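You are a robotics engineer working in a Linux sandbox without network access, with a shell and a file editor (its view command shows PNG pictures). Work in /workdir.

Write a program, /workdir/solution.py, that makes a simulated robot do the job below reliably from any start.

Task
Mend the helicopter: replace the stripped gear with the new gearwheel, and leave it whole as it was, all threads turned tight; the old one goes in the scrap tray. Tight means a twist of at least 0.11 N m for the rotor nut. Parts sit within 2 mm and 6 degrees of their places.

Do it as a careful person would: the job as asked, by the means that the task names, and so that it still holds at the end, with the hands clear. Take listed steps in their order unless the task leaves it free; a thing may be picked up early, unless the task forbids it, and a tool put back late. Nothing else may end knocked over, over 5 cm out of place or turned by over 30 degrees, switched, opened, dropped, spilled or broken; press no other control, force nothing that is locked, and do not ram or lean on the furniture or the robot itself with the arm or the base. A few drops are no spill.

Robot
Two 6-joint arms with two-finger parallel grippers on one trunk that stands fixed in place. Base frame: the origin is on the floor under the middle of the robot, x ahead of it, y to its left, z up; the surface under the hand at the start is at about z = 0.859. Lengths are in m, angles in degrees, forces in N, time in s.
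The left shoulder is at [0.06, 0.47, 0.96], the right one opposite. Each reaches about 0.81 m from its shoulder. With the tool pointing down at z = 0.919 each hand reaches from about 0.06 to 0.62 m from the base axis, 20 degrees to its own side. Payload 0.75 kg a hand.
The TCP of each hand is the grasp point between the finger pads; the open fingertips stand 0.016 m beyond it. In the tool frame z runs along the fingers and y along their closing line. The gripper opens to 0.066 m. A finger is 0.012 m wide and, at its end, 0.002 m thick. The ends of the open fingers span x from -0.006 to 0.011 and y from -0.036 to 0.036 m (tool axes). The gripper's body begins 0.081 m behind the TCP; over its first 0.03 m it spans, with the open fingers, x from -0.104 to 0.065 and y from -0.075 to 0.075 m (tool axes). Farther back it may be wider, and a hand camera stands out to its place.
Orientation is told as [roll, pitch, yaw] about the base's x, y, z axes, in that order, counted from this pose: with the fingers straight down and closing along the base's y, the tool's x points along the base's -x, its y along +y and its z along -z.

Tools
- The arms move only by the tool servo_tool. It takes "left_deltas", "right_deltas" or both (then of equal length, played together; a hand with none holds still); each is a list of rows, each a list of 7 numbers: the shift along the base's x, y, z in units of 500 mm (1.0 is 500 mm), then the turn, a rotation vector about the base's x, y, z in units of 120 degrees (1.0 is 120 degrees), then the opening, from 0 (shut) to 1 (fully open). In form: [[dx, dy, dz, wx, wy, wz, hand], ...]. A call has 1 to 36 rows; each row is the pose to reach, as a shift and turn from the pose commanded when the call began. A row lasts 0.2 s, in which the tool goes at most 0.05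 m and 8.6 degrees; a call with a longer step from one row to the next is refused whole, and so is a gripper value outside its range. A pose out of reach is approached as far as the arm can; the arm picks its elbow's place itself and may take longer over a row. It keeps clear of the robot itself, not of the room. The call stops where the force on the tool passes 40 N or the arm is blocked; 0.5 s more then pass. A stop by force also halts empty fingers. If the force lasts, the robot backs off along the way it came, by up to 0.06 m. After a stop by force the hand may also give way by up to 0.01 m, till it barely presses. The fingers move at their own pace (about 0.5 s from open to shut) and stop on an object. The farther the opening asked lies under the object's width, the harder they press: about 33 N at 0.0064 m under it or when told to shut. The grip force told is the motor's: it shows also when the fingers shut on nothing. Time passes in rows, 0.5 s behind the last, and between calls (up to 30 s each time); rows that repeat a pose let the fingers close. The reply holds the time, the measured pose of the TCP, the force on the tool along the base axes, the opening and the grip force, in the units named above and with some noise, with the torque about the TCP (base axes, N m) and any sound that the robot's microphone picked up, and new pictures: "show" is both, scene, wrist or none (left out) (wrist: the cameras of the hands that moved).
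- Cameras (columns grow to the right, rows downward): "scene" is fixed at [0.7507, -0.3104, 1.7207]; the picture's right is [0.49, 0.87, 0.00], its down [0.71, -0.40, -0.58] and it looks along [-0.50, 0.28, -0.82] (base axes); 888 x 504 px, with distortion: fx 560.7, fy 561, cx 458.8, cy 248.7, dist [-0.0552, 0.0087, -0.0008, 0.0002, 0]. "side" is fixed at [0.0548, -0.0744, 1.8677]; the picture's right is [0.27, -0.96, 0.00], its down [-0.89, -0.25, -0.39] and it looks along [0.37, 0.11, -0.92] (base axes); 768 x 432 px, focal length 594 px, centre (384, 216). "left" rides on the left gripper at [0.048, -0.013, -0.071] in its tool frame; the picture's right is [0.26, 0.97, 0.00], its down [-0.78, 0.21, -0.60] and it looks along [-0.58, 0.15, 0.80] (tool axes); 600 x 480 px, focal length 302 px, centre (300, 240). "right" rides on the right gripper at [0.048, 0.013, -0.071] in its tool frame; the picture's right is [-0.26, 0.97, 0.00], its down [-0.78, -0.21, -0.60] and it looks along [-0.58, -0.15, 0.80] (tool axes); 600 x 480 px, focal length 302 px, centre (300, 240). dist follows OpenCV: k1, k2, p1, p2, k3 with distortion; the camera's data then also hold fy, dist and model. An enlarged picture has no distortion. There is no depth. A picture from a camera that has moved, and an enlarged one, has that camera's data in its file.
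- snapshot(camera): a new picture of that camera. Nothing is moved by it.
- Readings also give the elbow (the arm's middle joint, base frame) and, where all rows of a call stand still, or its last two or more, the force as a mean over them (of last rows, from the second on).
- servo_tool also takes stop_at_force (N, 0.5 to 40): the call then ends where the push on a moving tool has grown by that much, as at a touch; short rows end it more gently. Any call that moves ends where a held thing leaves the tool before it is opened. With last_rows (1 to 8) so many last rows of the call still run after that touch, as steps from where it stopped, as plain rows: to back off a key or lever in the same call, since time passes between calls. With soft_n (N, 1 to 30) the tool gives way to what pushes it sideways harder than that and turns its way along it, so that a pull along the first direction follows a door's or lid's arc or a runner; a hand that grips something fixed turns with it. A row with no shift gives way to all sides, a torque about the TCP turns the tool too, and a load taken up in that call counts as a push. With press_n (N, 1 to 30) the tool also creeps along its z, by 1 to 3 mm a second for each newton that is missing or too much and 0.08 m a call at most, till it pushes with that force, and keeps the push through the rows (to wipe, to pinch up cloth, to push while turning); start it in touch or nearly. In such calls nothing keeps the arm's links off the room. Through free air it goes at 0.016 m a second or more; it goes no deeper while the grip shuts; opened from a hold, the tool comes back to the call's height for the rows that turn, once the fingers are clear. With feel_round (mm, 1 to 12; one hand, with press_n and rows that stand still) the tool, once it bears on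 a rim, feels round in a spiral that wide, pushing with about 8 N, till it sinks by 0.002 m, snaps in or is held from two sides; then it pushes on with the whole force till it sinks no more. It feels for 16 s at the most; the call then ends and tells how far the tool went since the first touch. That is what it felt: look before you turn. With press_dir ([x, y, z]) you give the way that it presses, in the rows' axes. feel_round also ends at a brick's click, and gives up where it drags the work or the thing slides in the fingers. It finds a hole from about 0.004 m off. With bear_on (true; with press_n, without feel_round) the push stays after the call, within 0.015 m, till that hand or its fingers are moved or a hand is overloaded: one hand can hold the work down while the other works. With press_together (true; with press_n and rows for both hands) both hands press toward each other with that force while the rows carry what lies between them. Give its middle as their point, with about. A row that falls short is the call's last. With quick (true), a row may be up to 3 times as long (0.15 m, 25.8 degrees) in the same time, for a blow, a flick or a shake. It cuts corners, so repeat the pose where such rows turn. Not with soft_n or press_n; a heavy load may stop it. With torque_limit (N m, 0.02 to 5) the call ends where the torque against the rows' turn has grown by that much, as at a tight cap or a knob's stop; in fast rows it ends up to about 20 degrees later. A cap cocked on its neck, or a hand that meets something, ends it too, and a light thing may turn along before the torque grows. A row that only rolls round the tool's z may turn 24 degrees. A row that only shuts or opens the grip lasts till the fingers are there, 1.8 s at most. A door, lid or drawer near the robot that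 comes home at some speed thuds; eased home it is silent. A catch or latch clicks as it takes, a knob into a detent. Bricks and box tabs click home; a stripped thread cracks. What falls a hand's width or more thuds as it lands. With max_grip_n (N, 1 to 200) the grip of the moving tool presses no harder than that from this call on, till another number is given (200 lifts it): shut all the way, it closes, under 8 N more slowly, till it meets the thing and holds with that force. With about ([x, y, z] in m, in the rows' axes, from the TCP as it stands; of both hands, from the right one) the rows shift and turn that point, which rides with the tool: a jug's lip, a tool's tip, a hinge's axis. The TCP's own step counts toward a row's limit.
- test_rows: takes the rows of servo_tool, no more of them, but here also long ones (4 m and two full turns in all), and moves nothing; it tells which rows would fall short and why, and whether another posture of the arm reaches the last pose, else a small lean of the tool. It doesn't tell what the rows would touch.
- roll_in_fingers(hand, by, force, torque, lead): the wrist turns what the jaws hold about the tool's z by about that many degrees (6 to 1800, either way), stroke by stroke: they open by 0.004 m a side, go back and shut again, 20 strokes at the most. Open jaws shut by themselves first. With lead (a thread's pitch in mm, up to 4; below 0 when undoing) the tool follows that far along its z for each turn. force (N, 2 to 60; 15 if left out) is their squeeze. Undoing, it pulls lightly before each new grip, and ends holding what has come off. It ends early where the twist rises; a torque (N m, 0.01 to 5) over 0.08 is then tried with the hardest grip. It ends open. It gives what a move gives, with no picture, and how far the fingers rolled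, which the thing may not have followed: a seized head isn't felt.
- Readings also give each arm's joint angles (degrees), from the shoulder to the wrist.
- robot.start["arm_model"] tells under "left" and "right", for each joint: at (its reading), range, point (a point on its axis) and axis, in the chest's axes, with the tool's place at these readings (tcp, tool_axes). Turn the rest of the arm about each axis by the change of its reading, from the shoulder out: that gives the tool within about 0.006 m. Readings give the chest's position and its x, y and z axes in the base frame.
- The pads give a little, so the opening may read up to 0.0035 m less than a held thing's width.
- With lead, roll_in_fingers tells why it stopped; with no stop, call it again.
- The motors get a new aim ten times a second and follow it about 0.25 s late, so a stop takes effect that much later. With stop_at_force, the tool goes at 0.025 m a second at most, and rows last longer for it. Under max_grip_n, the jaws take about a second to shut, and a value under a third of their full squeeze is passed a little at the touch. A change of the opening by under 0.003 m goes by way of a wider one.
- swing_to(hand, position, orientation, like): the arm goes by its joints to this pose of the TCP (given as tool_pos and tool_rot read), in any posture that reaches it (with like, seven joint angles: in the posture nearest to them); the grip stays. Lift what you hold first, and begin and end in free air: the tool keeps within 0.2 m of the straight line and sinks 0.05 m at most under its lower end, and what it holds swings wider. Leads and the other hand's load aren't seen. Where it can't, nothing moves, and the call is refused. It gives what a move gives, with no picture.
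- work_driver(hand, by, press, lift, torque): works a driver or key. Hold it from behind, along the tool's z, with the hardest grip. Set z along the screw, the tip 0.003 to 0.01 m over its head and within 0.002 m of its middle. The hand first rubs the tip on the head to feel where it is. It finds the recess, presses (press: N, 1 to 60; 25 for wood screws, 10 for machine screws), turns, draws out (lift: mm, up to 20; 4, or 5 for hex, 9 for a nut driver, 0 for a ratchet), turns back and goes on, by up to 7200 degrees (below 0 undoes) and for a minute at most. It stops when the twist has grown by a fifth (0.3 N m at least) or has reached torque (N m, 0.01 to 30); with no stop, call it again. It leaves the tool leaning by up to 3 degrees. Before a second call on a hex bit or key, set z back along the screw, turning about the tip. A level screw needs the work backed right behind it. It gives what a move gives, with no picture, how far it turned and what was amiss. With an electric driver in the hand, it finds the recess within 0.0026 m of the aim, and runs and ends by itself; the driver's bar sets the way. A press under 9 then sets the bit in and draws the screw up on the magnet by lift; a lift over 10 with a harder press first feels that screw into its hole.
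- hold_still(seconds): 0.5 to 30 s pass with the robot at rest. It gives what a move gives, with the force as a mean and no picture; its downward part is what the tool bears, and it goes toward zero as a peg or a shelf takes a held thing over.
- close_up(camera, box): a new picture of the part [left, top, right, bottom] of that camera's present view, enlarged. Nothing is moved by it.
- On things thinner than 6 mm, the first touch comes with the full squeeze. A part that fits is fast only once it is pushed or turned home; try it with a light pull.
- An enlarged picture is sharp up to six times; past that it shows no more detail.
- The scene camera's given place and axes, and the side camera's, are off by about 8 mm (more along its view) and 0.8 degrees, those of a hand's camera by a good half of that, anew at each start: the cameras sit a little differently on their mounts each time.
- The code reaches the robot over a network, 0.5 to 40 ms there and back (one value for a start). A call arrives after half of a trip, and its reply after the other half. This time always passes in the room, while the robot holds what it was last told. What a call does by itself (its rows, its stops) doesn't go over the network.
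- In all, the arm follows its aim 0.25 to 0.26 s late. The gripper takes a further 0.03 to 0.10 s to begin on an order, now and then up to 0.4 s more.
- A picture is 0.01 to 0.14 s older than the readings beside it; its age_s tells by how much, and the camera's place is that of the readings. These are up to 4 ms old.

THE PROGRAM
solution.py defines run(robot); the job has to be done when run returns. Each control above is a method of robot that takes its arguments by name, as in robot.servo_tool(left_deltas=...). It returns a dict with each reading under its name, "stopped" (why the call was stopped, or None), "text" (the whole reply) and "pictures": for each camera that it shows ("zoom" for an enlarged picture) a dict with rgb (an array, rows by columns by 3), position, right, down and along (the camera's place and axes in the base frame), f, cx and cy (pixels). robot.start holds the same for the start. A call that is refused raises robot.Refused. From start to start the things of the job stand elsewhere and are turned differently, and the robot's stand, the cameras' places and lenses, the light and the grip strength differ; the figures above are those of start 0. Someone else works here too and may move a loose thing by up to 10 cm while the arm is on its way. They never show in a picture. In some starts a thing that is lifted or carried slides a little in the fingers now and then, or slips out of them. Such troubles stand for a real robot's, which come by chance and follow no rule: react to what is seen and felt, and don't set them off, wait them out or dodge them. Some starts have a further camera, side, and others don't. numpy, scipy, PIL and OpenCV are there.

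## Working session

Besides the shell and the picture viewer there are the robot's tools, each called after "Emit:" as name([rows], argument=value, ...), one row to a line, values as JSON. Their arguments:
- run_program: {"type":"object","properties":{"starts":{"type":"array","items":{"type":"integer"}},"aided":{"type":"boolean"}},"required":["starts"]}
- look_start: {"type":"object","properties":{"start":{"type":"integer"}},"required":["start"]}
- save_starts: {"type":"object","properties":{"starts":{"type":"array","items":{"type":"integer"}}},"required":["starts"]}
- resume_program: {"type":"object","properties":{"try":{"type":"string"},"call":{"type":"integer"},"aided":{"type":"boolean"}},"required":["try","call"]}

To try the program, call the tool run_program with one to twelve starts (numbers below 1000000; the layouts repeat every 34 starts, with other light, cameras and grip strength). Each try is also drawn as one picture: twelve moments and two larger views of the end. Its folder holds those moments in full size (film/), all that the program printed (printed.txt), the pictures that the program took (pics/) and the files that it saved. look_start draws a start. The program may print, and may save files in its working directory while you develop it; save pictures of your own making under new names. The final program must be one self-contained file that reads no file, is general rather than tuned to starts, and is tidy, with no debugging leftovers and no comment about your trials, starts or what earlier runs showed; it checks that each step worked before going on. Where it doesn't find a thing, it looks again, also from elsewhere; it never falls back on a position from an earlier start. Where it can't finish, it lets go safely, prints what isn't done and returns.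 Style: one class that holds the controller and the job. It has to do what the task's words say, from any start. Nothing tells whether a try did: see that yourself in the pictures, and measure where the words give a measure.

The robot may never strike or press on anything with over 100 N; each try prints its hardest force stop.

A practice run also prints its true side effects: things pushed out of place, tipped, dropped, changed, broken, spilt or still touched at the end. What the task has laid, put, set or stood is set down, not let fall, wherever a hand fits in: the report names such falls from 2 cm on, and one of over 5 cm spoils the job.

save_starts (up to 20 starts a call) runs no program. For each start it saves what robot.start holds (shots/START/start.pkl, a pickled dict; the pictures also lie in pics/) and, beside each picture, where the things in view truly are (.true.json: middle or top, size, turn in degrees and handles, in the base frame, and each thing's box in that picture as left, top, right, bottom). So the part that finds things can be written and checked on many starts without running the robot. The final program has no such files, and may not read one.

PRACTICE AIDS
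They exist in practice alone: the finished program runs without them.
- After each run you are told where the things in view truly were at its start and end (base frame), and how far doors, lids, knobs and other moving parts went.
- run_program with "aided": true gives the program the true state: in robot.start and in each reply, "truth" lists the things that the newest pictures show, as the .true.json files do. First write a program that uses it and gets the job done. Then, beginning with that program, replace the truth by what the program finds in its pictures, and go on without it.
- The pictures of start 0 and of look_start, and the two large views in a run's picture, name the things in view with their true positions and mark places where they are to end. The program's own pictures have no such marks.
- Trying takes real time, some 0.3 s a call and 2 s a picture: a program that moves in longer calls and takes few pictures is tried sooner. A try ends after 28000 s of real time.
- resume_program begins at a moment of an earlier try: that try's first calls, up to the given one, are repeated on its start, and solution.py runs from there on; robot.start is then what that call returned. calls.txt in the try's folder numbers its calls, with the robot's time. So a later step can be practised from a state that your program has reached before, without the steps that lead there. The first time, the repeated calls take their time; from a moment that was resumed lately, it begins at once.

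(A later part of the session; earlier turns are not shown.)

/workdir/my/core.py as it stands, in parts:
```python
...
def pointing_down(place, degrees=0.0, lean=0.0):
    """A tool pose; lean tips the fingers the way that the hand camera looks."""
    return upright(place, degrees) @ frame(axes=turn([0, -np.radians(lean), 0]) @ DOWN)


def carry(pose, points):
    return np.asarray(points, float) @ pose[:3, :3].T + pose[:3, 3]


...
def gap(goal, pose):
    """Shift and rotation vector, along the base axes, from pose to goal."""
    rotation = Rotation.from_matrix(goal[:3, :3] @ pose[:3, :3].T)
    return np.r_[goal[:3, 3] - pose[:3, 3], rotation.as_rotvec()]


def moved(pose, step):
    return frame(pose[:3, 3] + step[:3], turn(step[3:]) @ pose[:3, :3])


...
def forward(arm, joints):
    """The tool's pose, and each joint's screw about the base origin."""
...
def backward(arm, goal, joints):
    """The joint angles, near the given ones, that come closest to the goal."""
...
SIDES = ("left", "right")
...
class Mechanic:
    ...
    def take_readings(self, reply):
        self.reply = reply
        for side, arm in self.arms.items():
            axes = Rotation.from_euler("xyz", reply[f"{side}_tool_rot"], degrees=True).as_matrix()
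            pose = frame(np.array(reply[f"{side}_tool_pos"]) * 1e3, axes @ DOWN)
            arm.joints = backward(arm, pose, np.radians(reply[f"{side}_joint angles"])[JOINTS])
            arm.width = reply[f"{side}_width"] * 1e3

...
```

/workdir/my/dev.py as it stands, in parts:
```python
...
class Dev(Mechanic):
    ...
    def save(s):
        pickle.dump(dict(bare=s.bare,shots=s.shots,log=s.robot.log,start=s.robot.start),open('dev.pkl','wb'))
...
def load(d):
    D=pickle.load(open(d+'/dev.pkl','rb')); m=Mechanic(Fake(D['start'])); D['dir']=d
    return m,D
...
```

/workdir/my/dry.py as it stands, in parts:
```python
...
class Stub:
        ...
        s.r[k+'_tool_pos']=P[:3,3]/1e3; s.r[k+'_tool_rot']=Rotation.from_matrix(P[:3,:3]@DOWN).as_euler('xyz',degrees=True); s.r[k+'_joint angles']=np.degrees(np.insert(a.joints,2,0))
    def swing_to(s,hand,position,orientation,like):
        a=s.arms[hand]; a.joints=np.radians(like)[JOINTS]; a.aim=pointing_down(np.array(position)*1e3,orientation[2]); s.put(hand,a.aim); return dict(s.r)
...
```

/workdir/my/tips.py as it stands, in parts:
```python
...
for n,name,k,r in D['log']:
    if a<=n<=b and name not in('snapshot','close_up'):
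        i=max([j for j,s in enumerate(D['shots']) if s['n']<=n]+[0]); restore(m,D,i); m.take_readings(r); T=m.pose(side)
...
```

```bash
cd /workdir && cut -c1-210 runs/014_start0/trace.txt | sed -n '7,75p'
```

```text
28   see#12 new gear in None True [0.1, 0.7] [346.4 278.9 867.4] h -2.8 t 0.0 [0.348, 0.279, 0.876] -93.0 0
28 STEP undo_nut  t=49
32   see#13 helicopter in None True [0.54] [446.4 122.  868.6] h -0.3 t 0.0 [0.448, 0.042, 0.938] -90.0 0
32   see#13 nut in helicopter True [0.68] [  0.    0.  131.6] h 0.0 t 0.0 [0.448, 0.12, 1.006] -90.0 0
34   see#14 helicopter in None True [0.53] [446.4 122.  868.7] h 0.1 t 0.0 [0.448, 0.042, 0.938] -90.0 0
34   see#14 nut in helicopter True [0.66] [  0.1   0.  131.9] h -0.0 t 0.1 [0.448, 0.12, 1.006] -90.0 0
35   settle True 0 [ 0.  -0.7 -1.2]
36   shut tip [  1.66   0.2  131.89] yaw 168.1 tilt 0.4 F [-1.1, 1.6, 0.5] Tz -0.06 w 24.0 g 22.9 
40   roll 300 tip [ -1.31  -2.79 129.39] yaw 107.0 tilt 0.6 F [5.5, -7.1, 12.6] Tz -0.13 w 23.1 g 20.5 
45   roll -299 tip [  1.5    0.79 128.92] yaw 168.3 tilt 0.7 F [5.1, -4.5, 2.4] Tz 0.16 w 36.3 g 0.0 
46   see#15 helicopter in None True [0.42, 0.42] [445.6 124.6 868.7] h 1.4 t 0.0 [0.448, 0.043, 0.938] -89.0 0
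46   see#15 nut in helicopter True [0.57] [ -0.1   0.1 132.3] h -0.0 t 0.1 [0.446, 0.12, 1.007] -142.0 0
48   settle True 2 [-0.2  0.  -0.6]
49   shut tip [  2.13   0.46 133.69] yaw 168.3 tilt 0.2 F [10.1, -9.4, 3.2] Tz -0.12 w 24.9 g 22.8 
53   roll 300 tip [ -0.4   -2.05 133.78] yaw 107.7 tilt 0.2 F [-3.7, 2.8, 5.0] Tz -0.1 w 24.8 g 23.0 
58   roll -300 tip [  1.52   1.2  136.21] yaw 168.7 tilt 0.3 F [-7.0, 5.4, -3.8] Tz 0.09 w 35.8 g 0.1 
59   see#16 helicopter in None True [0.4, 0.4] [443.2 124.6 868.7] h 0.3 t 0.0 [0.447, 0.043, 0.938] -89.0 0
59   see#16 nut in helicopter True [0.59] [ -0.   0. 133.] h -0.0 t 0.1 [0.445, 0.121, 1.008] 158.0 0
59   settle True 0 [0.5 0.7 1. ]
60   shut tip [  5.15  -0.67 136.6 ] yaw 168.1 tilt 0.7 F [6.4, -4.2, 4.5] Tz 0.02 w 23.3 g 22.1 
64   roll 300 tip [  2.21  -4.52 135.47] yaw 107.2 tilt 0.7 F [-3.9, 3.1, 4.1] Tz -0.12 w 23.3 g 21.5 
69   roll -299 tip [  4.68  -1.23 134.81] yaw 168.4 tilt 0.7 F [5.4, -4.7, 1.0] Tz 0.08 w 36.0 g 0.0 
70   see#17 helicopter in None True [0.39, 0.39] [443.9 124.9 868.7] h 0.5 t 0.0 [0.448, 0.044, 0.938] -88.0 0
70   see#17 nut in helicopter True [0.58] [ -0.1   0.1 133.6] h -0.0 t 0.1 [0.445, 0.122, 1.009] 85.0 0
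75   settle True 5 [-0.5 -0.7 -0.1]
76   shut tip [  1.49  -1.31 136.42] yaw 168.1 tilt 0.3 F [7.5, -6.2, 0.0] Tz -0.08 w 24.9 g 22.9 
80   roll 300 tip [ -1.15  -2.04 136.54] yaw 107.4 tilt 0.3 F [1.9, -1.7, 9.5] Tz -0.08 w 24.8 g 21.9 
85   roll -300 tip [  1.9    0.13 138.72] yaw 168.3 tilt 0.6 F [5.4, -5.6, 2.8] Tz 0.09 w 35.5 g 0.1 
86   see#18 helicopter in None True [0.4, 0.4] [442.6 124.2 868.7] h 0.7 t 0.0 [0.447, 0.044, 0.938] -88.0 0
86   see#18 nut in helicopter True [0.61] [ -0.2   0.1 134.5] h -0.0 t 0.1 [0.444, 0.122, 1.01] 26.0 0
88   settle True 2 [ 0.2  0.7 -0.5]
89   shut tip [  3.16   0.21 136.33] yaw 167.9 tilt 0.3 F [5.0, -4.2, 6.9] Tz 0.11 w 24.7 g 22.8 
93   roll 300 tip [  0.87  -3.25 134.4 ] yaw 107.1 tilt 0.2 F [-2.9, 2.1, 3.5] Tz -0.13 w 23.2 g 25.5 
98   roll -299 tip [  1.99  -0.5  134.01] yaw 168.3 tilt 0.3 F [-5.1, 4.6, -3.2] Tz 0.13 w 36.0 g 0.1 
99   see#19 helicopter in None True [0.4, 0.4] [442.3 125.7 868.7] h 1.9 t 0.0 [0.447, 0.043, 0.938] -88.0 0
99   see#19 nut in helicopter True [0.57] [ -0.1  -0.1 135.3] h 0.0 t 0.1 [0.444, 0.121, 1.01] -50.0 0
101   settle True 2 [ 0.3 -0.9 -0.7]
102   shut tip [  3.12  -1.43 137.14] yaw 167.8 tilt 0.2 F [5.9, -6.0, -0.6] Tz 0.02 w 25.0 g 22.7 
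106   roll 300 tip [  1.42  -3.43 136.33] yaw 107.2 tilt 0.3 F [3.9, -3.5, 10.3] Tz -0.12 w 24.7 g 22.4 
111   roll -300 tip [  3.31  -1.23 134.73] yaw 168.3 tilt 0.2 F [-1.3, 0.8, -2.3] Tz 0.04 w 36.1 g 0.1 
112   see#20 helicopter in None True [0.39, 0.39] [442.2 125.6 868.7] h 1.6 t 0.0 [0.447, 0.044, 0.938] -88.0 0
112   see#20 nut in helicopter True [0.56] [ -0.    0.1 136.2] h -0.0 t 0.0 [0.444, 0.122, 1.011] -99.0 0
116   settle True 4 [-0.5 -0.6  1. ]
117   shut tip [  2.51  -0.87 139.75] yaw 167.7 tilt 0.4 F [10.5, -10.4, 3.7] Tz -0.02 w 24.9 g 22.9 
121   roll 300 tip [  0.55  -1.93 139.67] yaw 107.2 tilt 0.4 F [3.1, -2.4, 11.9] Tz -0.11 w 24.9 g 22.7 
126   roll -299 tip [  3.     0.47 138.77] yaw 168.5 tilt 0.4 F [0.8, -2.8, -0.6] Tz 0.08 w 35.9 g 0.1 
127   see#21 helicopter in None True [0.4, 0.4] [441.5 125.8 868.7] h 1.4 t 0.0 [0.446, 0.044, 0.938] -88.0 0
127   see#21 nut in helicopter True [0.59] [ -0.1   0.1 137. ] h -0.0 t 0.1 [0.443, 0.122, 1.012] -158.0 0
128   settle True 1 [0.3 0.4 0.1]
129   shut tip [  3.27  -1.08 140.02] yaw 167.9 tilt 0.1 F [0.8, -0.1, 2.6] Tz 0.13 w 24.4 g 22.9 
133   roll 300 tip [  0.93  -3.07 138.41] yaw 107.3 tilt 0.1 F [-1.8, 1.2, 6.0] Tz -0.12 w 23.2 g 18.7 
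135   push miss [-0.7  0.9 -0.7] foot [ -0.8   0.9 143.8] h -0.1 tip [  0.13  -2.17 144.91] yaw 107.5 tilt 0.1 F [-9.7, 7.6, -5.2] Tz 0.04 w 23.2 g 18.6 
136   see#22 nut in left True [0.61] [-0.3  0.2 17.6] h 106.2 t 178.7 [0.442, 0.122, 1.019] 129.0 0
136   see#22 helicopter in None False [0.26, 0.25] [441.5 125.7 868.7] h 1.4 t 0.0 [0.446, 0.044, 0.938] -88.0 0
139   see#23 helicopter in None False [0.32, 0.32, 0.13, 0.08, 0.32] [441.5 125.7 868.7] h 1.4 t 0.0 [0.446, 0.044, 0.938] -88.0 0
141   see#24 helicopter in None False [0.3, 0.3, 0.16, 0.15, 0.05] [441.5 125.7 868.7] h 1.4 t 0.0 [0.446, 0.044, 0.938] -88.0 0
144   see#25 helicopter in None True [0.34, 0.35, 0.14, 0.11, 0.06] [441.5 125.2 868.5] h 3.0 t 0.0 [0.446, 0.044, 0.938] -88.0 0
144 MISHAP undo_nut  the helicopter was not where it had been
144 STEP lay_aside nut t=240
144 spot ('left', 'nut') [ 92. 216.] -147
147   see#26 nut in left True [0.53] [-0.3  0.4 17.8] h 106.2 t 178.3 [0.523, 0.341, 0.89] -19.0 2
148   push miss [ 1.3 -1.9  2. ] foot [ 93.2 214.3  -1.2] h -149.8 tip [ 90.47 216.33   0.43] yaw -40.6 tilt 2.0 F [1.7, -1.8, 8.4] Tz -0.11 w 23.2 g 19.1 
152   see#27 nut in None True [0.75] [523.6 343.9 867.9] h -146.6 t 0.0 [0.525, 0.34, 0.874] -19.0 0
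152 STEP lay_aside rotor head t=260
152 grip ('left', 'rotor head') (-90, 0)
155   see#28 helicopter in None False [0.27, 0.27] [441.5 125.7 868.8] h 3.0 t 0.0 [0.446, 0.044, 0.938] -88.0 0
157   see#29 helicopter in None False [0.29, 0.29, 0.24, 0.12, 0.11] [441.5 125.7 868.8] h 3.0 t 0.0 [0.446, 0.044, 0.938] -88.0 0
159   see#30 helicopter in None False [0.31, 0.31, 0.31, 0.13, 0.31] [441.5 125.7 868.8] h 3.0 t 0.0 [0.446, 0.044, 0.938] -88.0 0
162   see#31 helicopter in None True [0.33, 0.33, 0.34, 0.34, 0.13] [439.4 125.4 868.3] h 85.8 t 0.0 [0.446, 0.044, 0.938] -88.0 0
```

```bash
cd /workdir && cat > my/sagfit.py <<'E'
from dev import *
import glob
rows=[]
for d in sorted(glob.glob('runs/014_*')):
    if '32' in d: continue
    m,D=load(d); aim={}; prev={}
    for n,name,k,r in D['log']:
        if name in('snapshot','close_up'): continue
        before={s:m.arms[s].joints.copy() for s in SIDES}; m.take_readings(r)
        if name=='swing_to': aim[k['hand']]=pointing_down(np.array(k['position'])*1e3,k['orientation'][2]); continue
        for s in SIDES:
            a=m.arms[s]
            if r['stopped']: aim[s]=None
            if s+'_deltas' in k and aim.get(s) is not None:
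                A=[moved(aim[s],np.array(x[:6])*np.repeat([500,np.radians(120)],3)) for x in k[s+'_deltas']]; aim[s]=A[-1]
                if len(A)<4 or norm(gap(A[-1],A[0])[:3])<20: continue
                q=backward(a,A[-1],a.joints); q0=backward(a,A[-3],q); way=np.sign(q-q0)*(abs(q-q0)>np.radians(.5))
                P=forward(a,a.joints)[0]; w=carry(P,(0,0,-a.hand)); e=np.array(r[s+'_elbow'])*1e3
                rad=lambda p: norm((p-a.shoulder)[:2])*np.sign((p-a.shoulder)[:2]@(w-a.shoulder)[:2])
                rows.append([int(d.split('start')[1]),s=='left',rad(e),rad(w),rad(P[:3,3]),*way,*np.degrees(a.joints-q),*np.degrees(q)])
R=np.array(rows); np.save('my/sag.npy',R); print(R.shape)
for j in range(6):
    ok=R[:,5+j]!=0; X=np.c_[np.ones(len(R)),R[:,2]/300,(R[:,3]-R[:,2])/300,(R[:,4]-R[:,3])/300,R[:,5+j]][ok]; y=R[ok,11+j]
    for it in range(3):
        c=np.linalg.lstsq(X,y,rcond=None)[0]; e=y-X@c; g=abs(e)<3*e.std(); 
        if it<2: X,y=X[g],y[g]
    print(j,len(y),c.round(3),e.std().round(3), 'const only',np.std(y-X[:,[0,4]]@np.linalg.lstsq(X[:,[0,4]],y,rcond=None)[0]).round(3))
for j in (1,2):
  for st in np.unique(R[:,0]):
    ok=(R[:,5+j]!=0)&(R[:,0]==st)&(R[:,1]==1); X=np.c_[np.ones(len(R)),R[:,2]/300,R[:,5+j]][ok]; y=R[ok,11+j]; c=np.linalg.lstsq(X,y,rcond=None)[0]; print(j,st,len(y),c.round(2),(y-X@c).std().round(2))
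E
python3 my/sagfit.py
```

```text
(300, 23)
0 179 [-0.17 -0.04  0.23 -0.07 -0.19] 0.155 const only 0.156
1 240 [ 0.87  0.83 -0.33  0.08 -0.65] 0.247 const only 0.323
2 281 [ 0.53  0.    0.08  0.34 -0.58] 0.387 const only 0.387
3 23 [ 0.37 -0.2  -0.22 -0.38 -0.18] 0.132 const only 0.144
4 235 [-0.03 -0.06  0.05  0.19 -0.2 ] 0.271 const only 0.272
5 198 [-0.16  0.13  0.14 -0.15 -0.38] 0.19 const only 0.194
1 0.0 35 [ 0.57  0.94 -0.68] 0.23
1 2.0 48 [ 0.6   0.57 -0.6 ] 0.25
1 5.0 50 [ 0.51  0.79 -0.63] 0.25
1 19.0 50 [ 0.52  1.01 -0.67] 0.19
1 31.0 23 [ 0.64  0.73 -0.62] 0.34
2 0.0 39 [ 0.57  0.05 -0.44] 0.45
2 2.0 59 [ 0.62  0.03 -0.69] 0.42
2 5.0 63 [ 0.58  0.37 -0.56] 0.35
2 19.0 62 [ 0.59 -0.08 -0.57] 0.31
2 31.0 27 [ 0.48  0.1  -0.59] 0.55
```

```bash
cd /workdir && cut -c1-190 runs/014_start31/trace.txt | awk '$1>=125' | sed 's/ tilt / t/; s/\[ */[/g; s/  */ /g' | cut -c1-170
```

```text
125 see#21 helicopter in None True [0.52] [494.4 218.6 868.1] h -1.2 t 0.0 [0.495, 0.143, 0.938] -90.0 0
125 see#21 nut in helicopter True [0.57] [-0.1 -0. 136.8] h 0.0 t 0.1 [0.495, 0.221, 1.012] -141.0 0
125 settle True 0 [0.5 0.4 -1. ]
126 shut tip [5.64 -0.18 138.38] yaw 179.8 t0.4 F [4.5, -2.5, 0.8] Tz -0.03 w 23.7 g 22.8 
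130 roll 300 tip [3.66 -5.76 136.47] yaw 118.8 t0.4 F [-5.5, 2.4, 4.1] Tz -0.12 w 23.1 g 20.2 
132 push miss [-0.4 -0.1 -0.7] foot [-0.1 0.1 143.8] h -0.1 tip [3.38 -5.88 142.87] yaw 119.1 t0.5 F [-11.5, 6.0, -5.0] Tz 0.05 w 23.1 g 20.4 
133 see#22 nut in left True [0.58] [-3.9 0.4 15.6] h 120.3 t 179.8 [0.495, 0.22, 1.019] 143.0 0
133 see#22 helicopter in None True [0.48] [494.8 217.2 868.4] h 0.4 t 0.0 [0.497, 0.142, 0.938] -89.0 0
134 STEP lay_aside nut t=203
134 spot ('left', 'nut') [83. 236.] -180
138 see#24 nut in left True [0.55] [-4.1 0.6 16. ] h 120.3 t 179.3 [0.573, 0.459, 0.892] -35.0 0
139 push miss [0.9 0.2 3.8] foot [83.6 235.9 0.8] h 179.7 tip [79.5 241.72 0.77] yaw -59.5 t0.4 F [-1.3, 0.3, 7.0] Tz 0.08 w 23.1 g 19.7 
143 see#25 nut in None True [0.75] [576.9 454.2 867.5] h -179.8 t 0.0 [0.574, 0.458, 0.874] -35.0 0
143 STEP lay_aside rotor head t=222
143 grip ('left', 'rotor head') (-90, 0)
146 see#26 helicopter in None True [0.51] [495.2 217.7 868.4] h 0.3 t 0.0 [0.497, 0.142, 0.938] -89.0 0
146 see#26 rotor head in helicopter True [0.64] [0. -0.1 102.3] h 0.2 t 0.3 [0.496, 0.22, 0.985] -89.0 0
148 see#27 helicopter in None True [0.52] [495.3 217.6 868.3] h 0.4 t 0.0 [0.497, 0.142, 0.938] -89.0 0
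148 see#27 rotor head in helicopter True [0.67] [0. -0.1 102.2] h 0.1 t 0.3 [0.496, 0.22, 0.985] -89.0 0
149 settle True 0 [0.1 -0.1 0.9]
150 shut tip [-0.15 -0.8 117.41] yaw -89.4 t0.7 F [11.4, -6.5, 2.7] Tz 0.03 w 17.1 g 22.4 
151 push miss [-0.4 -0.1 -0. ] foot [-0.6 -0.2 110.2] h 0.2 tip [-0.61 -0.89 125.4 ] yaw -89.3 t0.6 F [-11.0, 6.9, -4.8] Tz 0.0 w 17.1 g 22.7 
152 push miss [-1.2 0.4 0.3] foot [-1.3 0.2 149.3] h 0.0 tip [-1.37 -0.4 164.47] yaw -89.5 t0.7 F [-12.1, 5.9, -5.9] Tz 0.03 w 17.1 g 23.1 
153 see#28 rotor head in left True [0.68] [3.9 0. 31.2] h -90.0 t 179.8 [0.494, 0.22, 1.032] -89.0 1
153 see#28 helicopter in None True [0.45, 0.44] [493.9 218. 868.3] h 0.3 t 0.0 [0.496, 0.142, 0.938] -89.0 0
154 spot ('left', 'rotor head') [-7. 344.] -180
158 see#30 rotor head in left True [0.67] [3.9 0.1 31.1] h -90.2 t 179.7 [0.486, 0.566, 0.898] 90.0 0
159 push miss [0.1 0.7 2.6] foot [-6.3 344.7 -0.6] h -179.4 tip [-6.39 345.6 14.44] yaw 90.6 t0.7 F [3.0, 1.5, 8.2] Tz -0.06 w 17.1 g 22.8 
163 see#31 rotor head in None True [0.65] [486.1 562.8 867.9] h -179.5 t 0.0 [0.483, 0.566, 0.883] 91.0 0
163 STEP lay_aside swashplate t=257
163 grip ('left', 'swashplate') (-90, 0)
167 see#32 helicopter in None True [0.49] [494. 217.9 868.3] h 0.2 t 0.0 [0.496, 0.142, 0.938] -89.0 0
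167 see#32 swashplate in helicopter True [0.52] [0.1 -0. 83.9] h -0.4 t 0.2 [0.494, 0.22, 0.961] -89.0 0
169 see#33 helicopter in None True [0.47, 0.46] [494.3 217.9 868.3] h 0.2 t 0.0 [0.496, 0.142, 0.938] -89.0 0
169 see#33 swashplate in helicopter True [0.46, 0.46] [0. -0. 83.6] h -0.4 t 0.2 [0.494, 0.22, 0.961] -89.0 0
174 settle True 4 [0.8 0.3 -1. ]
175 shut tip [2. 0.31 86.24] yaw -89.8 t0.3 F [2.5, -0.9, 4.2] Tz -0.08 w 32.9 g 22.6 
176 push miss [0.1 0.9 -1. ] foot [2.1 1. 90.6] h -0.2 tip [2.1 1.28 93.26] yaw -89.7 t0.5 F [0.2, -0.4, -4.5] Tz -0.09 w 32.9 g 23.3 
177 push miss [-0.1 0.6 0.3] foot [1.9 0.6 149.3] h -0.6 tip [1.92 0.98 151.92] yaw -90.0 t0.3 F [-11.5, 5.7, -5.5] Tz 0.03 w 32.9 g 22.3 
178 see#34 swashplate in left True [0.55] [2.2 -0. 18.6] h -90.6 t 178.9 [0.496, 0.22, 1.027] -89.0 1
178 see#34 helicopter in None True [0.47] [495.6 218. 868.4] h 0.7 t 0.0 [0.498, 0.143, 0.938] -89.0 0
179 spot ('left', 'swashplate') [-80. 129.] 91
181 STOPPED stopped in row 6 (left hand): the held thing left the tool; the commanded pose is now the measured one
181 TEXT ['heard: thud']
182 MISHAP lay_aside swashplate the swashplate slipped out of the fingers
183 grip ('left', 'swashplate') (-90, 0)
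186 see#36 swashplate in None True [0.61] [414. 348.9 868. ] h 98.1 t 0.0 [0.414, 0.352, 0.877] 10.0 0
188 see#37 swashplate in None True [0.56] [414.8 349. 867.8] h 99.1 t 0.0 [0.414, 0.352, 0.877] 10.0 0
189 settle True 0 [-0.2 -0.6 -0.9]
190 shut tip [-79.66 132.8 0.74] yaw 9.8 t0.2 F [-1.2, 0.6, 2.3] Tz -0.06 w 33.1 g 23.2 
191 push miss [0.3 0.6 0.1] foot [-79.3 133.3 7.5] h 98.7 tip [-79.31 133.32 8.84] yaw 10.0 t0.1 F [-0.3, 0.0, -4.9] Tz -0.04 w 33.1 g 22.9 
192 push miss [0.6 -0.1 1.4] foot [-79.1 132.7 30.8] h 98.3 tip [-79.09 132.73 32.17] yaw 9.6 t0.4 F [0.5, 0.5, -5.0] Tz 0.06 w 33.1 g 22.4 
193 see#38 swashplate in left True [0.54] [3.2 0.2 17.6] h -89.9 t 179.3 [0.414, 0.352, 0.909] 10.0 1
194 spot ('left', 'swashplate') [-80. 129.] 91
197 see#40 swashplate in left True [0.56] [3.3 0.2 17.5] h -89.7 t 179.4 [0.416, 0.348, 0.892] 1.0 0
198 push miss [2.1 -0.9 2.6] foot [-78.1 127.9 -0.8] h 90.5 tip [-77.82 127.7 0.66] yaw 1.4 t0.7 F [2.9, -0.4, 10.1] Tz -0.03 w 33.1 g 22.2 
202 see#41 swashplate in None True [0.61] [415.7 345.4 867.9] h 91.1 t 0.0 [0.415, 0.348, 0.877] 2.0 0
202 STEP lay_aside bridge t=322
202 grip ('left', 'bridge') (-90, 0)
205 see#42 helicopter in None True [0.46, 0.46] [495.8 217.8 868.4] h 0.6 t 0.0 [0.498, 0.143, 0.938] -89.0 0
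205 see#42 bridge in helicopter True [0.58] [-0.1 -0.1 70. ] h 0.0 t 0.1 [0.496, 0.221, 0.945] -89.0 0
207 see#43 helicopter in None True [0.47] [496.3 217.7 868.4] h 0.7 t 0.0 [0.498, 0.143, 0.938] -89.0 0
207 see#43 bridge in helicopter True [0.46, 0.46] [-0.1 -0.1 70.2] h 0.0 t 0.1 [0.496, 0.221, 0.945] -89.0 0
208 settle True 0 [0.4 0.4 0.3]
209 shut tip [-0.39 0.44 73.04] yaw -89.3 t0.2 F [8.8, -5.2, 0.9] Tz -0.03 w 19.7 g 22.8 
210 push miss [-0.7 -0.3 -1.8] foot [-1.1 -0.4 76.4] h 0.1 tip [-1.13 0.18 79.24] yaw -89.3 t0.2 F [-1.3, 1.2, -3.7] Tz -0.07 w 19.7 g 22.9 
211 push miss [-0.6 -0.5 -1.3] foot [-1. -0.6 147.7] h -0.5 tip [-0.94 -0.04 150.52] yaw -89.9 t0.2 F [-11.0, 6.9, -4.2] Tz -0.01 w 19.7 g 22.6 
212 see#44 bridge in left True [0.6] [1.9 0.1 19.2] h -89.7 t 179.4 [0.496, 0.219, 1.023] -89.0 0
212 see#44 helicopter in None False [0.33, 0.33] [496.3 217.7 868.4] h 0.8 t 0.0 [0.497, 0.142, 0.938] -89.0 0
214 see#45 helicopter in None True [0.53] [495.5 217.3 868.4] h 0.9 t 0.0 [0.497, 0.142, 0.938] -89.0 0
214 MISHAP lay_aside bridge the helicopter was not where it had been
214 spot ('left', 'bridge') [-99. 4.] 1
217 see#46 bridge in left True [0.52] [1.8 0.2 19.2] h -89.8 t 179.7 [0.394, 0.223, 0.889] -88.0 0
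218 push miss [-0.1 -0.4 3. ] foot [-99.6 3.8 -0.3] h 0.1 tip [-99.84 4.99 2.9 ] yaw -88.8 t0.3 F [-4.9, 2.0, 9.1] Tz 0.05 w 19.7 g 23.0 
222 see#47 bridge in None True [0.52] [396. 219.3 867.9] h 1.2 t 0.0 [0.395, 0.222, 0.875] -88.0 0
222 STEP lay_aside old gear t=358
222 grip ('left', 'old gear') (330, 18)
225 see#48 helicopter in None True [0.54] [495.5 217.1 868.5] h 1.1 t 0.1 [0.497, 0.142, 0.938] -89.0 0
225 see#48 old gear in helicopter True [0.57] [0.1 0. 51.8] h 0.3 t 0.1 [0.495, 0.22, 0.928] -88.0 0
227 see#49 helicopter in None True [0.5] [495.8 217.2 868.5] h 0.8 t 0.1 [0.497, 0.142, 0.938] -89.0 0
227 see#49 old gear in helicopter True [0.46, 0.46] [0.1 -0. 51.7] h 0.4 t 0.1 [0.495, 0.22, 0.928] -88.0 0
228 settle True 0 [0.3 -0.6 -1.1]
229 shut tip [1.81 -1.44 62.01] yaw -29.9 t18.5 F [4.5, -3.0, 6.7] Tz -0.01 w 18.9 g 22.5 
230 push miss [-1.1 0.6 -1.4] foot [-1.2 0.2 58.3] h 0.5 tip [0.69 -0.86 68.59] yaw -29.8 t18.4 F [-0.4, 0.2, -5.2] Tz 0.1 w 18.9 g 23.0 
231 push miss [-1.9 1. -1. ] foot [-1.9 0.8 148. ] h 0.6 tip [-0.02 -0.31 158.34] yaw -29.7 t18.4 F [-7.5, 3.6, -4.1] Tz -0.01 w 18.8 g 22.5 
232 see#50 old gear in left True [0.33, 0.33] [7.4 0.2 25.2] h -29.5 t 161.7 [0.494, 0.22, 1.025] -89.0 0
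232 see#50 helicopter in None True [0.56] [494.7 217.4 868.4] h 0.6 t 0.1 [0.496, 0.142, 0.938] -89.0 0
233 spot ('left', 'old gear') [-83. -213.] -29
236 see#52 old gear in left True [0.28, 0.27] [7.6 0.1 25. ] h -29.2 t 161.5 [0.415, 0.006, 0.888] -119.0 0
237 push miss [0.5 -0.4 3.6] foot [-82.3 -213.3 0.4] h -30.3 tip [-81.74 -214.56 10.42] yaw -60.2 t19.0 F [-3.5, 4.0, 6.8] Tz 0.07 w 18.8 g 22.7 
241 see#53 old gear in None True [0.5] [414.4 2.9 868.1] h -29.3 t 0.0 [0.415, 0.006, 0.876] -119.0 0
241 STEP call_right_hand t=392
246 fingers 0.80
248 see#55 helicopter in None True [0.2, 0.46, 0.47, 0.45, 0.16] [497.1 215.5 868.4] h 0.3 t 0.1 [0.496, 0.142, 0.938] -89.0 0
250 see#56 helicopter in None True [0.46, 0.46] [496.7 216. 868.4] h 0.9 t 0.1 [0.496, 0.142, 0.938] -89.0 0
252 see#57 helicopter in None True [0.48] [496.7 217.3 868.4] h 0.9 t 0.1 [0.496, 0.142, 0.938] -89.0 0
254 see#58 helicopter in None True [0.47, 0.47] [497. 217.4 868.4] h 1.0 t 0.1 [0.496, 0.142, 0.938] -89.0 0
254 STEP scrap_old_gear t=420
256 see#59 scrap tray in None True [0.63] [463.8 -167.7 868.2] h -0.1 t 0.0 [0.463, -0.165, 0.881] -90.0 0
256 grip ('right', 'old gear') (50, 18)
259 see#60 old gear in None True [0.59] [414.9 3.4 868. ] h -29.2 t 0.0 [0.415, 0.006, 0.876] -119.0 0
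261 see#61 old gear in None True [0.45, 0.45] [415.2 4.1 868.2] h -29.3 t 0.0 [0.415, 0.006, 0.876] -119.0 0
264 settle True 2 [-0.2 -0.1 -0.3]
265 shut tip [-84.66 -211.85 10.63] yaw 50.0 t18.0 F [-1.3, -2.0, 2.8] Tz 0.03 w 18.8 g 22.4 
266 push miss [0.4 -1.1 -1. ] foot [-84.2 -213. 7.1] h -30.3 tip [-84.33 -213.03 17.61] yaw 49.9 t17.8 F [1.2, 1.4, -5.1] Tz 0.08 w 18.8 g 22.4 
267 push miss [1.5 -0.2 -0.3] foot [-83. -212.2 29.8] h -30.0 tip [-83.12 -212.15 40.3 ] yaw 50.2 t17.7 F [2.3, 1.3, -3.3] Tz -0.11 w 18.8 g 23.2 
268 see#62 old gear in right True [0.35, 0.35] [6.2 0.1 25.9] h 77.8 t 161.4 [0.417, 0.005, 0.906] -118.0 0
271 see#64 old gear in right True [0.4, 0.4] [6.4 0.1 25.8] h 78.2 t 161.7 [0.463, -0.165, 1.031] -150.0 1
271 see#64 scrap tray in None True [0.58] [463.3 -167.1 867.8] h -0.2 t 0.0 [0.463, -0.165, 0.881] -90.0 0
273 see#65 old gear in right True [0.43, 0.4] [6.4 0.1 25.6] h 78.1 t 161.5 [0.463, -0.167, 0.914] -150.0 0
273 see#65 scrap tray in None True [0.55] [463.7 -166.3 867.6] h -0.1 t 0.0 [0.463, -0.165, 0.881] -90.0 0
274 push miss [1.7 1. 3.7] foot [-36.8 -381.8 4.4] h -61.2 tip [-36.64 -381.83 14.56] yaw 18.4 t18.9 F [1.3, -1.3, 6.2] Tz 0.08 w 18.8 g 23.1 
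278 see#66 old gear in None True [0.56] [465.7 -165.4 871.8] h -60.2 t 0.0 [0.465, -0.164, 0.88] -150.0 0
280 STEP mount new gear t=469
280 grip ('left', 'new gear') (270, 30)
284 see#67 new gear in None True [0.62] [597.1 208.2 867.8] h 31.6 t 0.0 [0.597, 0.212, 0.876] 62.0 0
286 see#68 new gear in None True [0.46, 0.46] [597.3 208.4 867.9] h 31.3 t 0.0 [0.597, 0.212, 0.876] 62.0 0
287 settle True 0 [0.4 -0.5 -1.3]
288 shut tip [100.73 -11.52 10.56] yaw -90.3 t30.4 F [-5.0, 2.0, 2.3] Tz 0.01 w 18.3 g 22.8 
289 push miss [-0.6 1.1 -1.5] foot [100.1 -9. 6. ] h 30.5 tip [100.11 -10.23 17.05] yaw -90.2 t29.8 F [-0.2, 1.2, -3.5] Tz 0.0 w 18.3 g 22.8 
290 push miss [-0.3 0.5 -0.5] foot [100.5 -9.7 28.9] h 30.8 tip [100.45 -10.92 39.99] yaw -90.0 t30.2 F [1.3, -0.3, -5.4] Tz -0.06 w 17.8 g 22.3 
291 see#69 new gear in left True [0.27, 0.28] [9.2 -0.1 25.3] h -127.3 t 150.0 [0.596, 0.212, 0.906] 65.0 1
294 see#71 new gear in left True [0.39, 0.4] [9.1 -0.1 25.4] h -128.1 t 150.7 [0.495, 0.221, 1.032] 152.0 1
294 see#71 helicopter in None True [0.58] [496. 217. 868.4] h 0.5 t 0.1 [0.496, 0.142, 0.938] -89.0 0
299 settle True 4 [0. 0.7 1.4]
300 push miss [2.7 -0.7 10.5] foot [3.4 -0.9 141.6] h 120.0 tip [4.03 -0.83 152.67] yaw -3.9 t30.7 F [1.7, -1.4, 11.4] Tz -0.05 w 17.8 g 22.5 
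301 push miss [0.6 0.9 -3.4] foot [0.7 0.9 145.6] h 119.9 tip [1.63 0.89 156.67] yaw -4.0 t29.5 F [-6.0, 2.7, -4.2] Tz 0.02 w 17.8 g 22.1 
302 see#73 new gear in left True [0.35, 0.37] [9.1 -0.1 25.2] h -128.4 t 150.5 [0.495, 0.221, 1.022] 151.0 1
302 see#73 helicopter in None True [0.61] [496.1 217. 868.4] h 0.7 t 0.1 [0.496, 0.142, 0.938] -89.0 0
306 settle True 3 [0.1 -0.3 1.6]
307 push miss [0.2 -0.4 -1.2] foot [0.2 -0.4 129.8] h 120.0 tip [1.18 -0.4 140.85] yaw -4.0 t30.0 F [2.3, -1.9, 3.1] Tz 0.05 w 17.8 g 22.1 
308 push miss [1.1 0.5 0.9] foot [1.2 0.5 68.9] h 120.1 tip [2.17 0.55 79.99] yaw -3.9 t30.1 F [-0.1, -0.6, 2.8] Tz 0.0 w 17.8 g 21.8 
309 see#75 new gear in left True [0.37, 0.37] [9.3 -0.1 25.2] h -128.9 t 149.6 [0.496, 0.221, 0.945] 151.0 0
309 see#75 helicopter in None True [0.54] [496.9 217.8 868.4] h 1.1 t 0.0 [0.497, 0.143, 0.938] -89.0 0
310 push miss [0.9 -0.4 3.1] foot [1.1 -0.5 52.1] h 120.0 tip [1.87 -0.5 63.25] yaw -3.6 t30.9 F [1.3, -0.5, 6.3] Tz -0.03 w 17.8 g 22.1 
314 see#76 helicopter in None True [0.51] [497.5 217.7 868.4] h 1.2 t 0.0 [0.498, 0.143, 0.938] -88.0 0
314 see#76 new gear in helicopter True [0.46, 0.46] [-0. -0. 52.4] h 120.1 t 0.1 [0.496, 0.221, 0.928] 152.0 0
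315 STEP mount bridge t=529
315 grip ('left', 'bridge') (-90, 0)
318 see#78 bridge in None True [0.62] [396.6 219.9 867.7] h 0.9 t 0.0 [0.395, 0.222, 0.875] -88.0 0
320 see#79 bridge in None True [0.49] [396.6 219.4 867.7] h 0.9 t 0.0 [0.395, 0.222, 0.875] -88.0 0
324 settle True 3 [-0.5 0.7 -1.1]
325 shut tip [-99.99 2.93 0.55] yaw -89.4 t0.3 F [-1.4, 1.0, 5.1] Tz 0.11 w 19.6 g 23.4 
326 push miss [0.8 -2.4 0.6] foot [-99.3 1.3 7.8] h -0.4 tip [-99.27 0.31 9.11] yaw -89.5 t0.9 F [0.6, -0.9, -4.8] Tz 0.11 w 19.6 g 23.3 
327 push miss [1. -2. 1.8] foot [-98.9 1.8 31.1] h -0.5 tip [-98.93 0.75 32.35] yaw -89.6 t0.9 F [-0.9, -1.2, -4.4] Tz 0.03 w 19.6 g 22.9 
328 see#80 bridge in left True [0.54] [3.8 0.1 16.9] h -90.1 t 178.8 [0.397, 0.22, 0.907] -89.0 1
331 see#82 bridge in left True [0.6] [3.7 0.1 17.2] h -90.0 t 178.9 [0.497, 0.219, 1.026] -88.0 2
331 see#82 helicopter in None True [0.45, 0.44] [497.1 218. 868.4] h 0.7 t 0.0 [0.498, 0.143, 0.938] -88.0 0
334 settle True 2 [-0.4 -0.6 -2.3]
335 push miss [0.4 0.3 -0.4] foot [0.4 0.3 130.6] h -0.3 tip [0.3 -0.35 131.81] yaw -89.7 t0.5 F [13.5, -7.7, 4.1] Tz 0.04 w 19.6 g 23.4 
336 push miss [1.3 0.8 1.3] foot [1.4 0.7 87.3] h 0.2 tip [1.27 0.1 88.44] yaw -89.3 t0.2 F [2.2, -0.3, 3.2] Tz -0.11 w 19.6 g 23.0 
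337 see#84 bridge in left True [0.46, 0.48] [3.6 0.3 17.2] h -89.9 t 179.2 [0.497, 0.222, 0.963] -88.0 1
337 see#84 helicopter in None True [0.46, 0.46] [497.4 218.7 868.3] h 1.2 t 0.0 [0.5, 0.144, 0.938] -88.0 0
338 push miss [0.5 -0.2 2.2] foot [0.5 -0.3 69.1] h -0.1 tip [0.27 -0.88 70.36] yaw -88.8 t0.7 F [5.1, -3.4, 9.9] Tz -0.14 w 19.6 g 22.4 
342 see#85 helicopter in None True [0.48] [497.2 218.8 868.3] h 1.2 t 0.0 [0.5, 0.144, 0.938] -88.0 0
342 see#85 bridge in helicopter True [0.48] [0. 0.1 70. ] h 0.2 t 0.0 [0.497, 0.222, 0.945] -88.0 0
343 STEP mount swashplate t=575
343 grip ('left', 'swashplate') (-90, 0)
346 see#87 swashplate in None True [0.63] [415.8 345.6 867.9] h 90.8 t 0.0 [0.415, 0.348, 0.877] 2.0 0
348 see#88 swashplate in None True [0.56] [416.1 345.6 867.7] h 90.8 t 0.0 [0.415, 0.348, 0.877] 2.0 0
349 settle True 0 [0.2 -0.3 0.5]
350 shut tip [-78.1 128.34 2.4 ] yaw 0.6 t0.1 F [3.7, -1.5, 6.0] Tz 0.05 w 33.0 g 23.3 
351 push miss [-0.8 0.2 2.1] foot [-79.1 128.5 9.4] h 89.6 tip [-78.85 128.53 12.5 ] yaw 0.6 t0.2 F [-0.2, 0.0, -4.6] Tz 0.04 w 33.0 g 23.0 
352 push miss [-0.2 0.3 1.6] foot [-78.4 128.7 31. ] h 89.6 tip [-78.22 128.68 34.01] yaw 0.6 t0.2 F [-0.4, -0.8, -5.3] Tz 0.05 w 33.0 g 23.2 
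353 see#89 swashplate in left True [0.56] [2.9 0.1 19. ] h -90.5 t 179.3 [0.415, 0.348, 0.909] 2.0 1
356 see#91 swashplate in left True [0.54] [2.9 -0. 19.1] h -90.4 t 179.4 [0.497, 0.223, 1.024] -88.0 1
356 see#91 helicopter in None True [0.5] [497. 218.9 868.3] h 1.3 t 0.1 [0.5, 0.144, 0.938] -88.0 0
363 settle False 6 [0.2 1. 1.2]
364 push miss [-0.4 -0.9 0.6] foot [-0.4 -0.9 131.5] h -0.1 tip [-0.45 -0.98 134.48] yaw -89.2 t0.6 F [12.9, -7.0, 4.1] Tz -0.11 w 33.0 g 22.6 
365 push miss [-1.2 -0. 9.8] foot [-0.8 -0.2 109.8] h -0.2 tip [-0.88 -0.21 112.72] yaw -89.2 t1.7 F [4.1, -2.1, 2.3] Tz -0.07 w 33.0 g 23.0 
366 see#93 swashplate in left True [0.49] [2.9 0. 18.9] h -90.4 t 179.3 [0.496, 0.222, 0.987] -88.0 1
366 see#93 helicopter in None True [0.43, 0.43] [496.2 218.9 868.3] h 0.9 t 0.0 [0.498, 0.144, 0.938] -88.0 0
367 push miss [-0.7 -0.6 2.4] foot [-0.6 -0.8 83.4] h -0.4 tip [-0.66 -0.67 86.31] yaw -89.9 t1.1 F [-4.0, 2.1, 4.2] Tz 0.11 w 33.0 g 22.7 
371 see#94 helicopter in None True [0.46, 0.46] [495.6 218.8 868.3] h 0.7 t 0.0 [0.497, 0.144, 0.938] -89.0 0
371 see#94 swashplate in helicopter True [0.45, 0.45] [0.2 -0.1 84.3] h -0.0 t 0.0 [0.496, 0.221, 0.961] -89.0 0
372 STEP mount rotor head t=623
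372 grip ('left', 'rotor head') (-90, 0)
376 see#96 rotor head in None True [0.68] [486.1 562.6 867.9] h -179.4 t 0.0 [0.483, 0.566, 0.883] 91.0 0
378 see#97 rotor head in None True [0.66] [486.2 562.6 867.9] h -179.3 t 0.0 [0.483, 0.566, 0.883] 91.0 0
379 settle True 0 [-0.2 0.3 0.3]
380 shut tip [-5.41 344.19 12.5 ] yaw 90.6 t0.2 F [-1.8, -1.6, 2.4] Tz -0.01 w 16.8 g 23.0 
381 push miss [-0.7 -0.1 -0.4] foot [-6.2 343.6 7. ] h 180.0 tip [-6.15 344.06 20.1 ] yaw 90.6 t0.3 F [0.1, -1.9, -5.2] Tz 0.02 w 16.8 g 22.8 
382 push miss [0.1 0.2 0.1] foot [-5.3 344. 29.5] h 179.9 tip [-5.25 344.46 42.6 ] yaw 90.6 t0.2 F [0.0, -0.9, -4.5] Tz -0.01 w 16.8 g 22.7 
383 see#98 rotor head in left True [0.69] [3.5 -0. 29.2] h -90.2 t 179.7 [0.482, 0.566, 0.913] 91.0 0
387 see#100 rotor head in left True [0.69] [3.5 -0.2 29.3] h -90.0 t 179.6 [0.496, 0.22, 1.033] -89.0 1
387 see#100 helicopter in None True [0.45, 0.45] [495.1 219.1 868.3] h 0.9 t 0.1 [0.497, 0.144, 0.938] -89.0 0
392 settle True 4 [0.4 0.2 -1.9]
393 push miss [0.4 -0.5 1.2] foot [0.6 -0.6 132.2] h -0.3 tip [0.62 -1.04 145.52] yaw -89.6 t0.9 F [12.6, -5.8, 5.9] Tz 0.11 w 16.8 g 22.9 
394 push miss [-0.1 0. 14.2] foot [0.7 -0.6 132.2] h -0.2 tip [0.48 -0.78 145.53] yaw -89.4 t2.3 F [5.6, -2.8, 9.6] Tz -0.09 w 16.8 g 23.0 
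395 see#102 rotor head in left True [0.69] [3.5 -0.2 29.3] h -90.0 t 179.5 [0.495, 0.221, 1.015] -89.0 2
395 see#102 helicopter in None True [0.43, 0.43] [495.2 219.1 868.3] h 0.8 t 0.1 [0.497, 0.143, 0.938] -89.0 0
396 push miss [0.3 -0.6 30.4] foot [1.9 -1.5 129.4] h -0.0 tip [1.27 -1.53 142.69] yaw -89.2 t4.0 F [2.7, -1.4, 31.1] Tz 0.11 w 16.8 g 23.1 
397 push miss [0.6 -0.7 30.5] foot [2.2 -1.6 129.5] h 0.8 tip [1.63 -1.66 142.78] yaw -88.4 t4.1 F [-0.7, 1.0, 28.7] Tz -0.06 w 16.8 g 23.0 
398 push miss [0.8 -0.7 30.5] foot [2.4 -1.7 129.5] h -1.1 tip [1.73 -1.71 142.77] yaw -90.2 t4.2 F [-7.3, 3.0, 24.1] Tz 0.13 w 16.8 g 22.7 
399 push miss [0.5 -1.1 30.4] foot [2.2 -1.9 129.3] h 2.3 tip [1.53 -2. 142.63] yaw -86.9 t4.2 F [-8.8, 5.7, 22.7] Tz -0.11 w 16.8 g 23.1 
400 push miss [0.5 -1. 30.3] foot [2.2 -2.1 129.3] h -2.7 tip [1.47 -2.05 142.59] yaw -91.8 t4.4 F [-1.7, -0.1, 26.0] Tz 0.17 w 16.8 g 23.0 
401 push miss [-1.2 0.3 0.7] foot [-1.2 0.4 99.7] h 3.7 tip [-1.03 -0.11 113.01] yaw -85.5 t0.5 F [-4.4, 2.8, 1.0] Tz -0.15 w 16.8 g 22.6 
405 see#103 helicopter in None True [0.52] [494.4 219.4 868.3] h 1.3 t 0.1 [0.497, 0.144, 0.938] -88.0 0
405 see#103 rotor head in helicopter True [0.64] [0. -0. 102.1] h 3.0 t 0.2 [0.494, 0.222, 0.985] -85.0 0
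```

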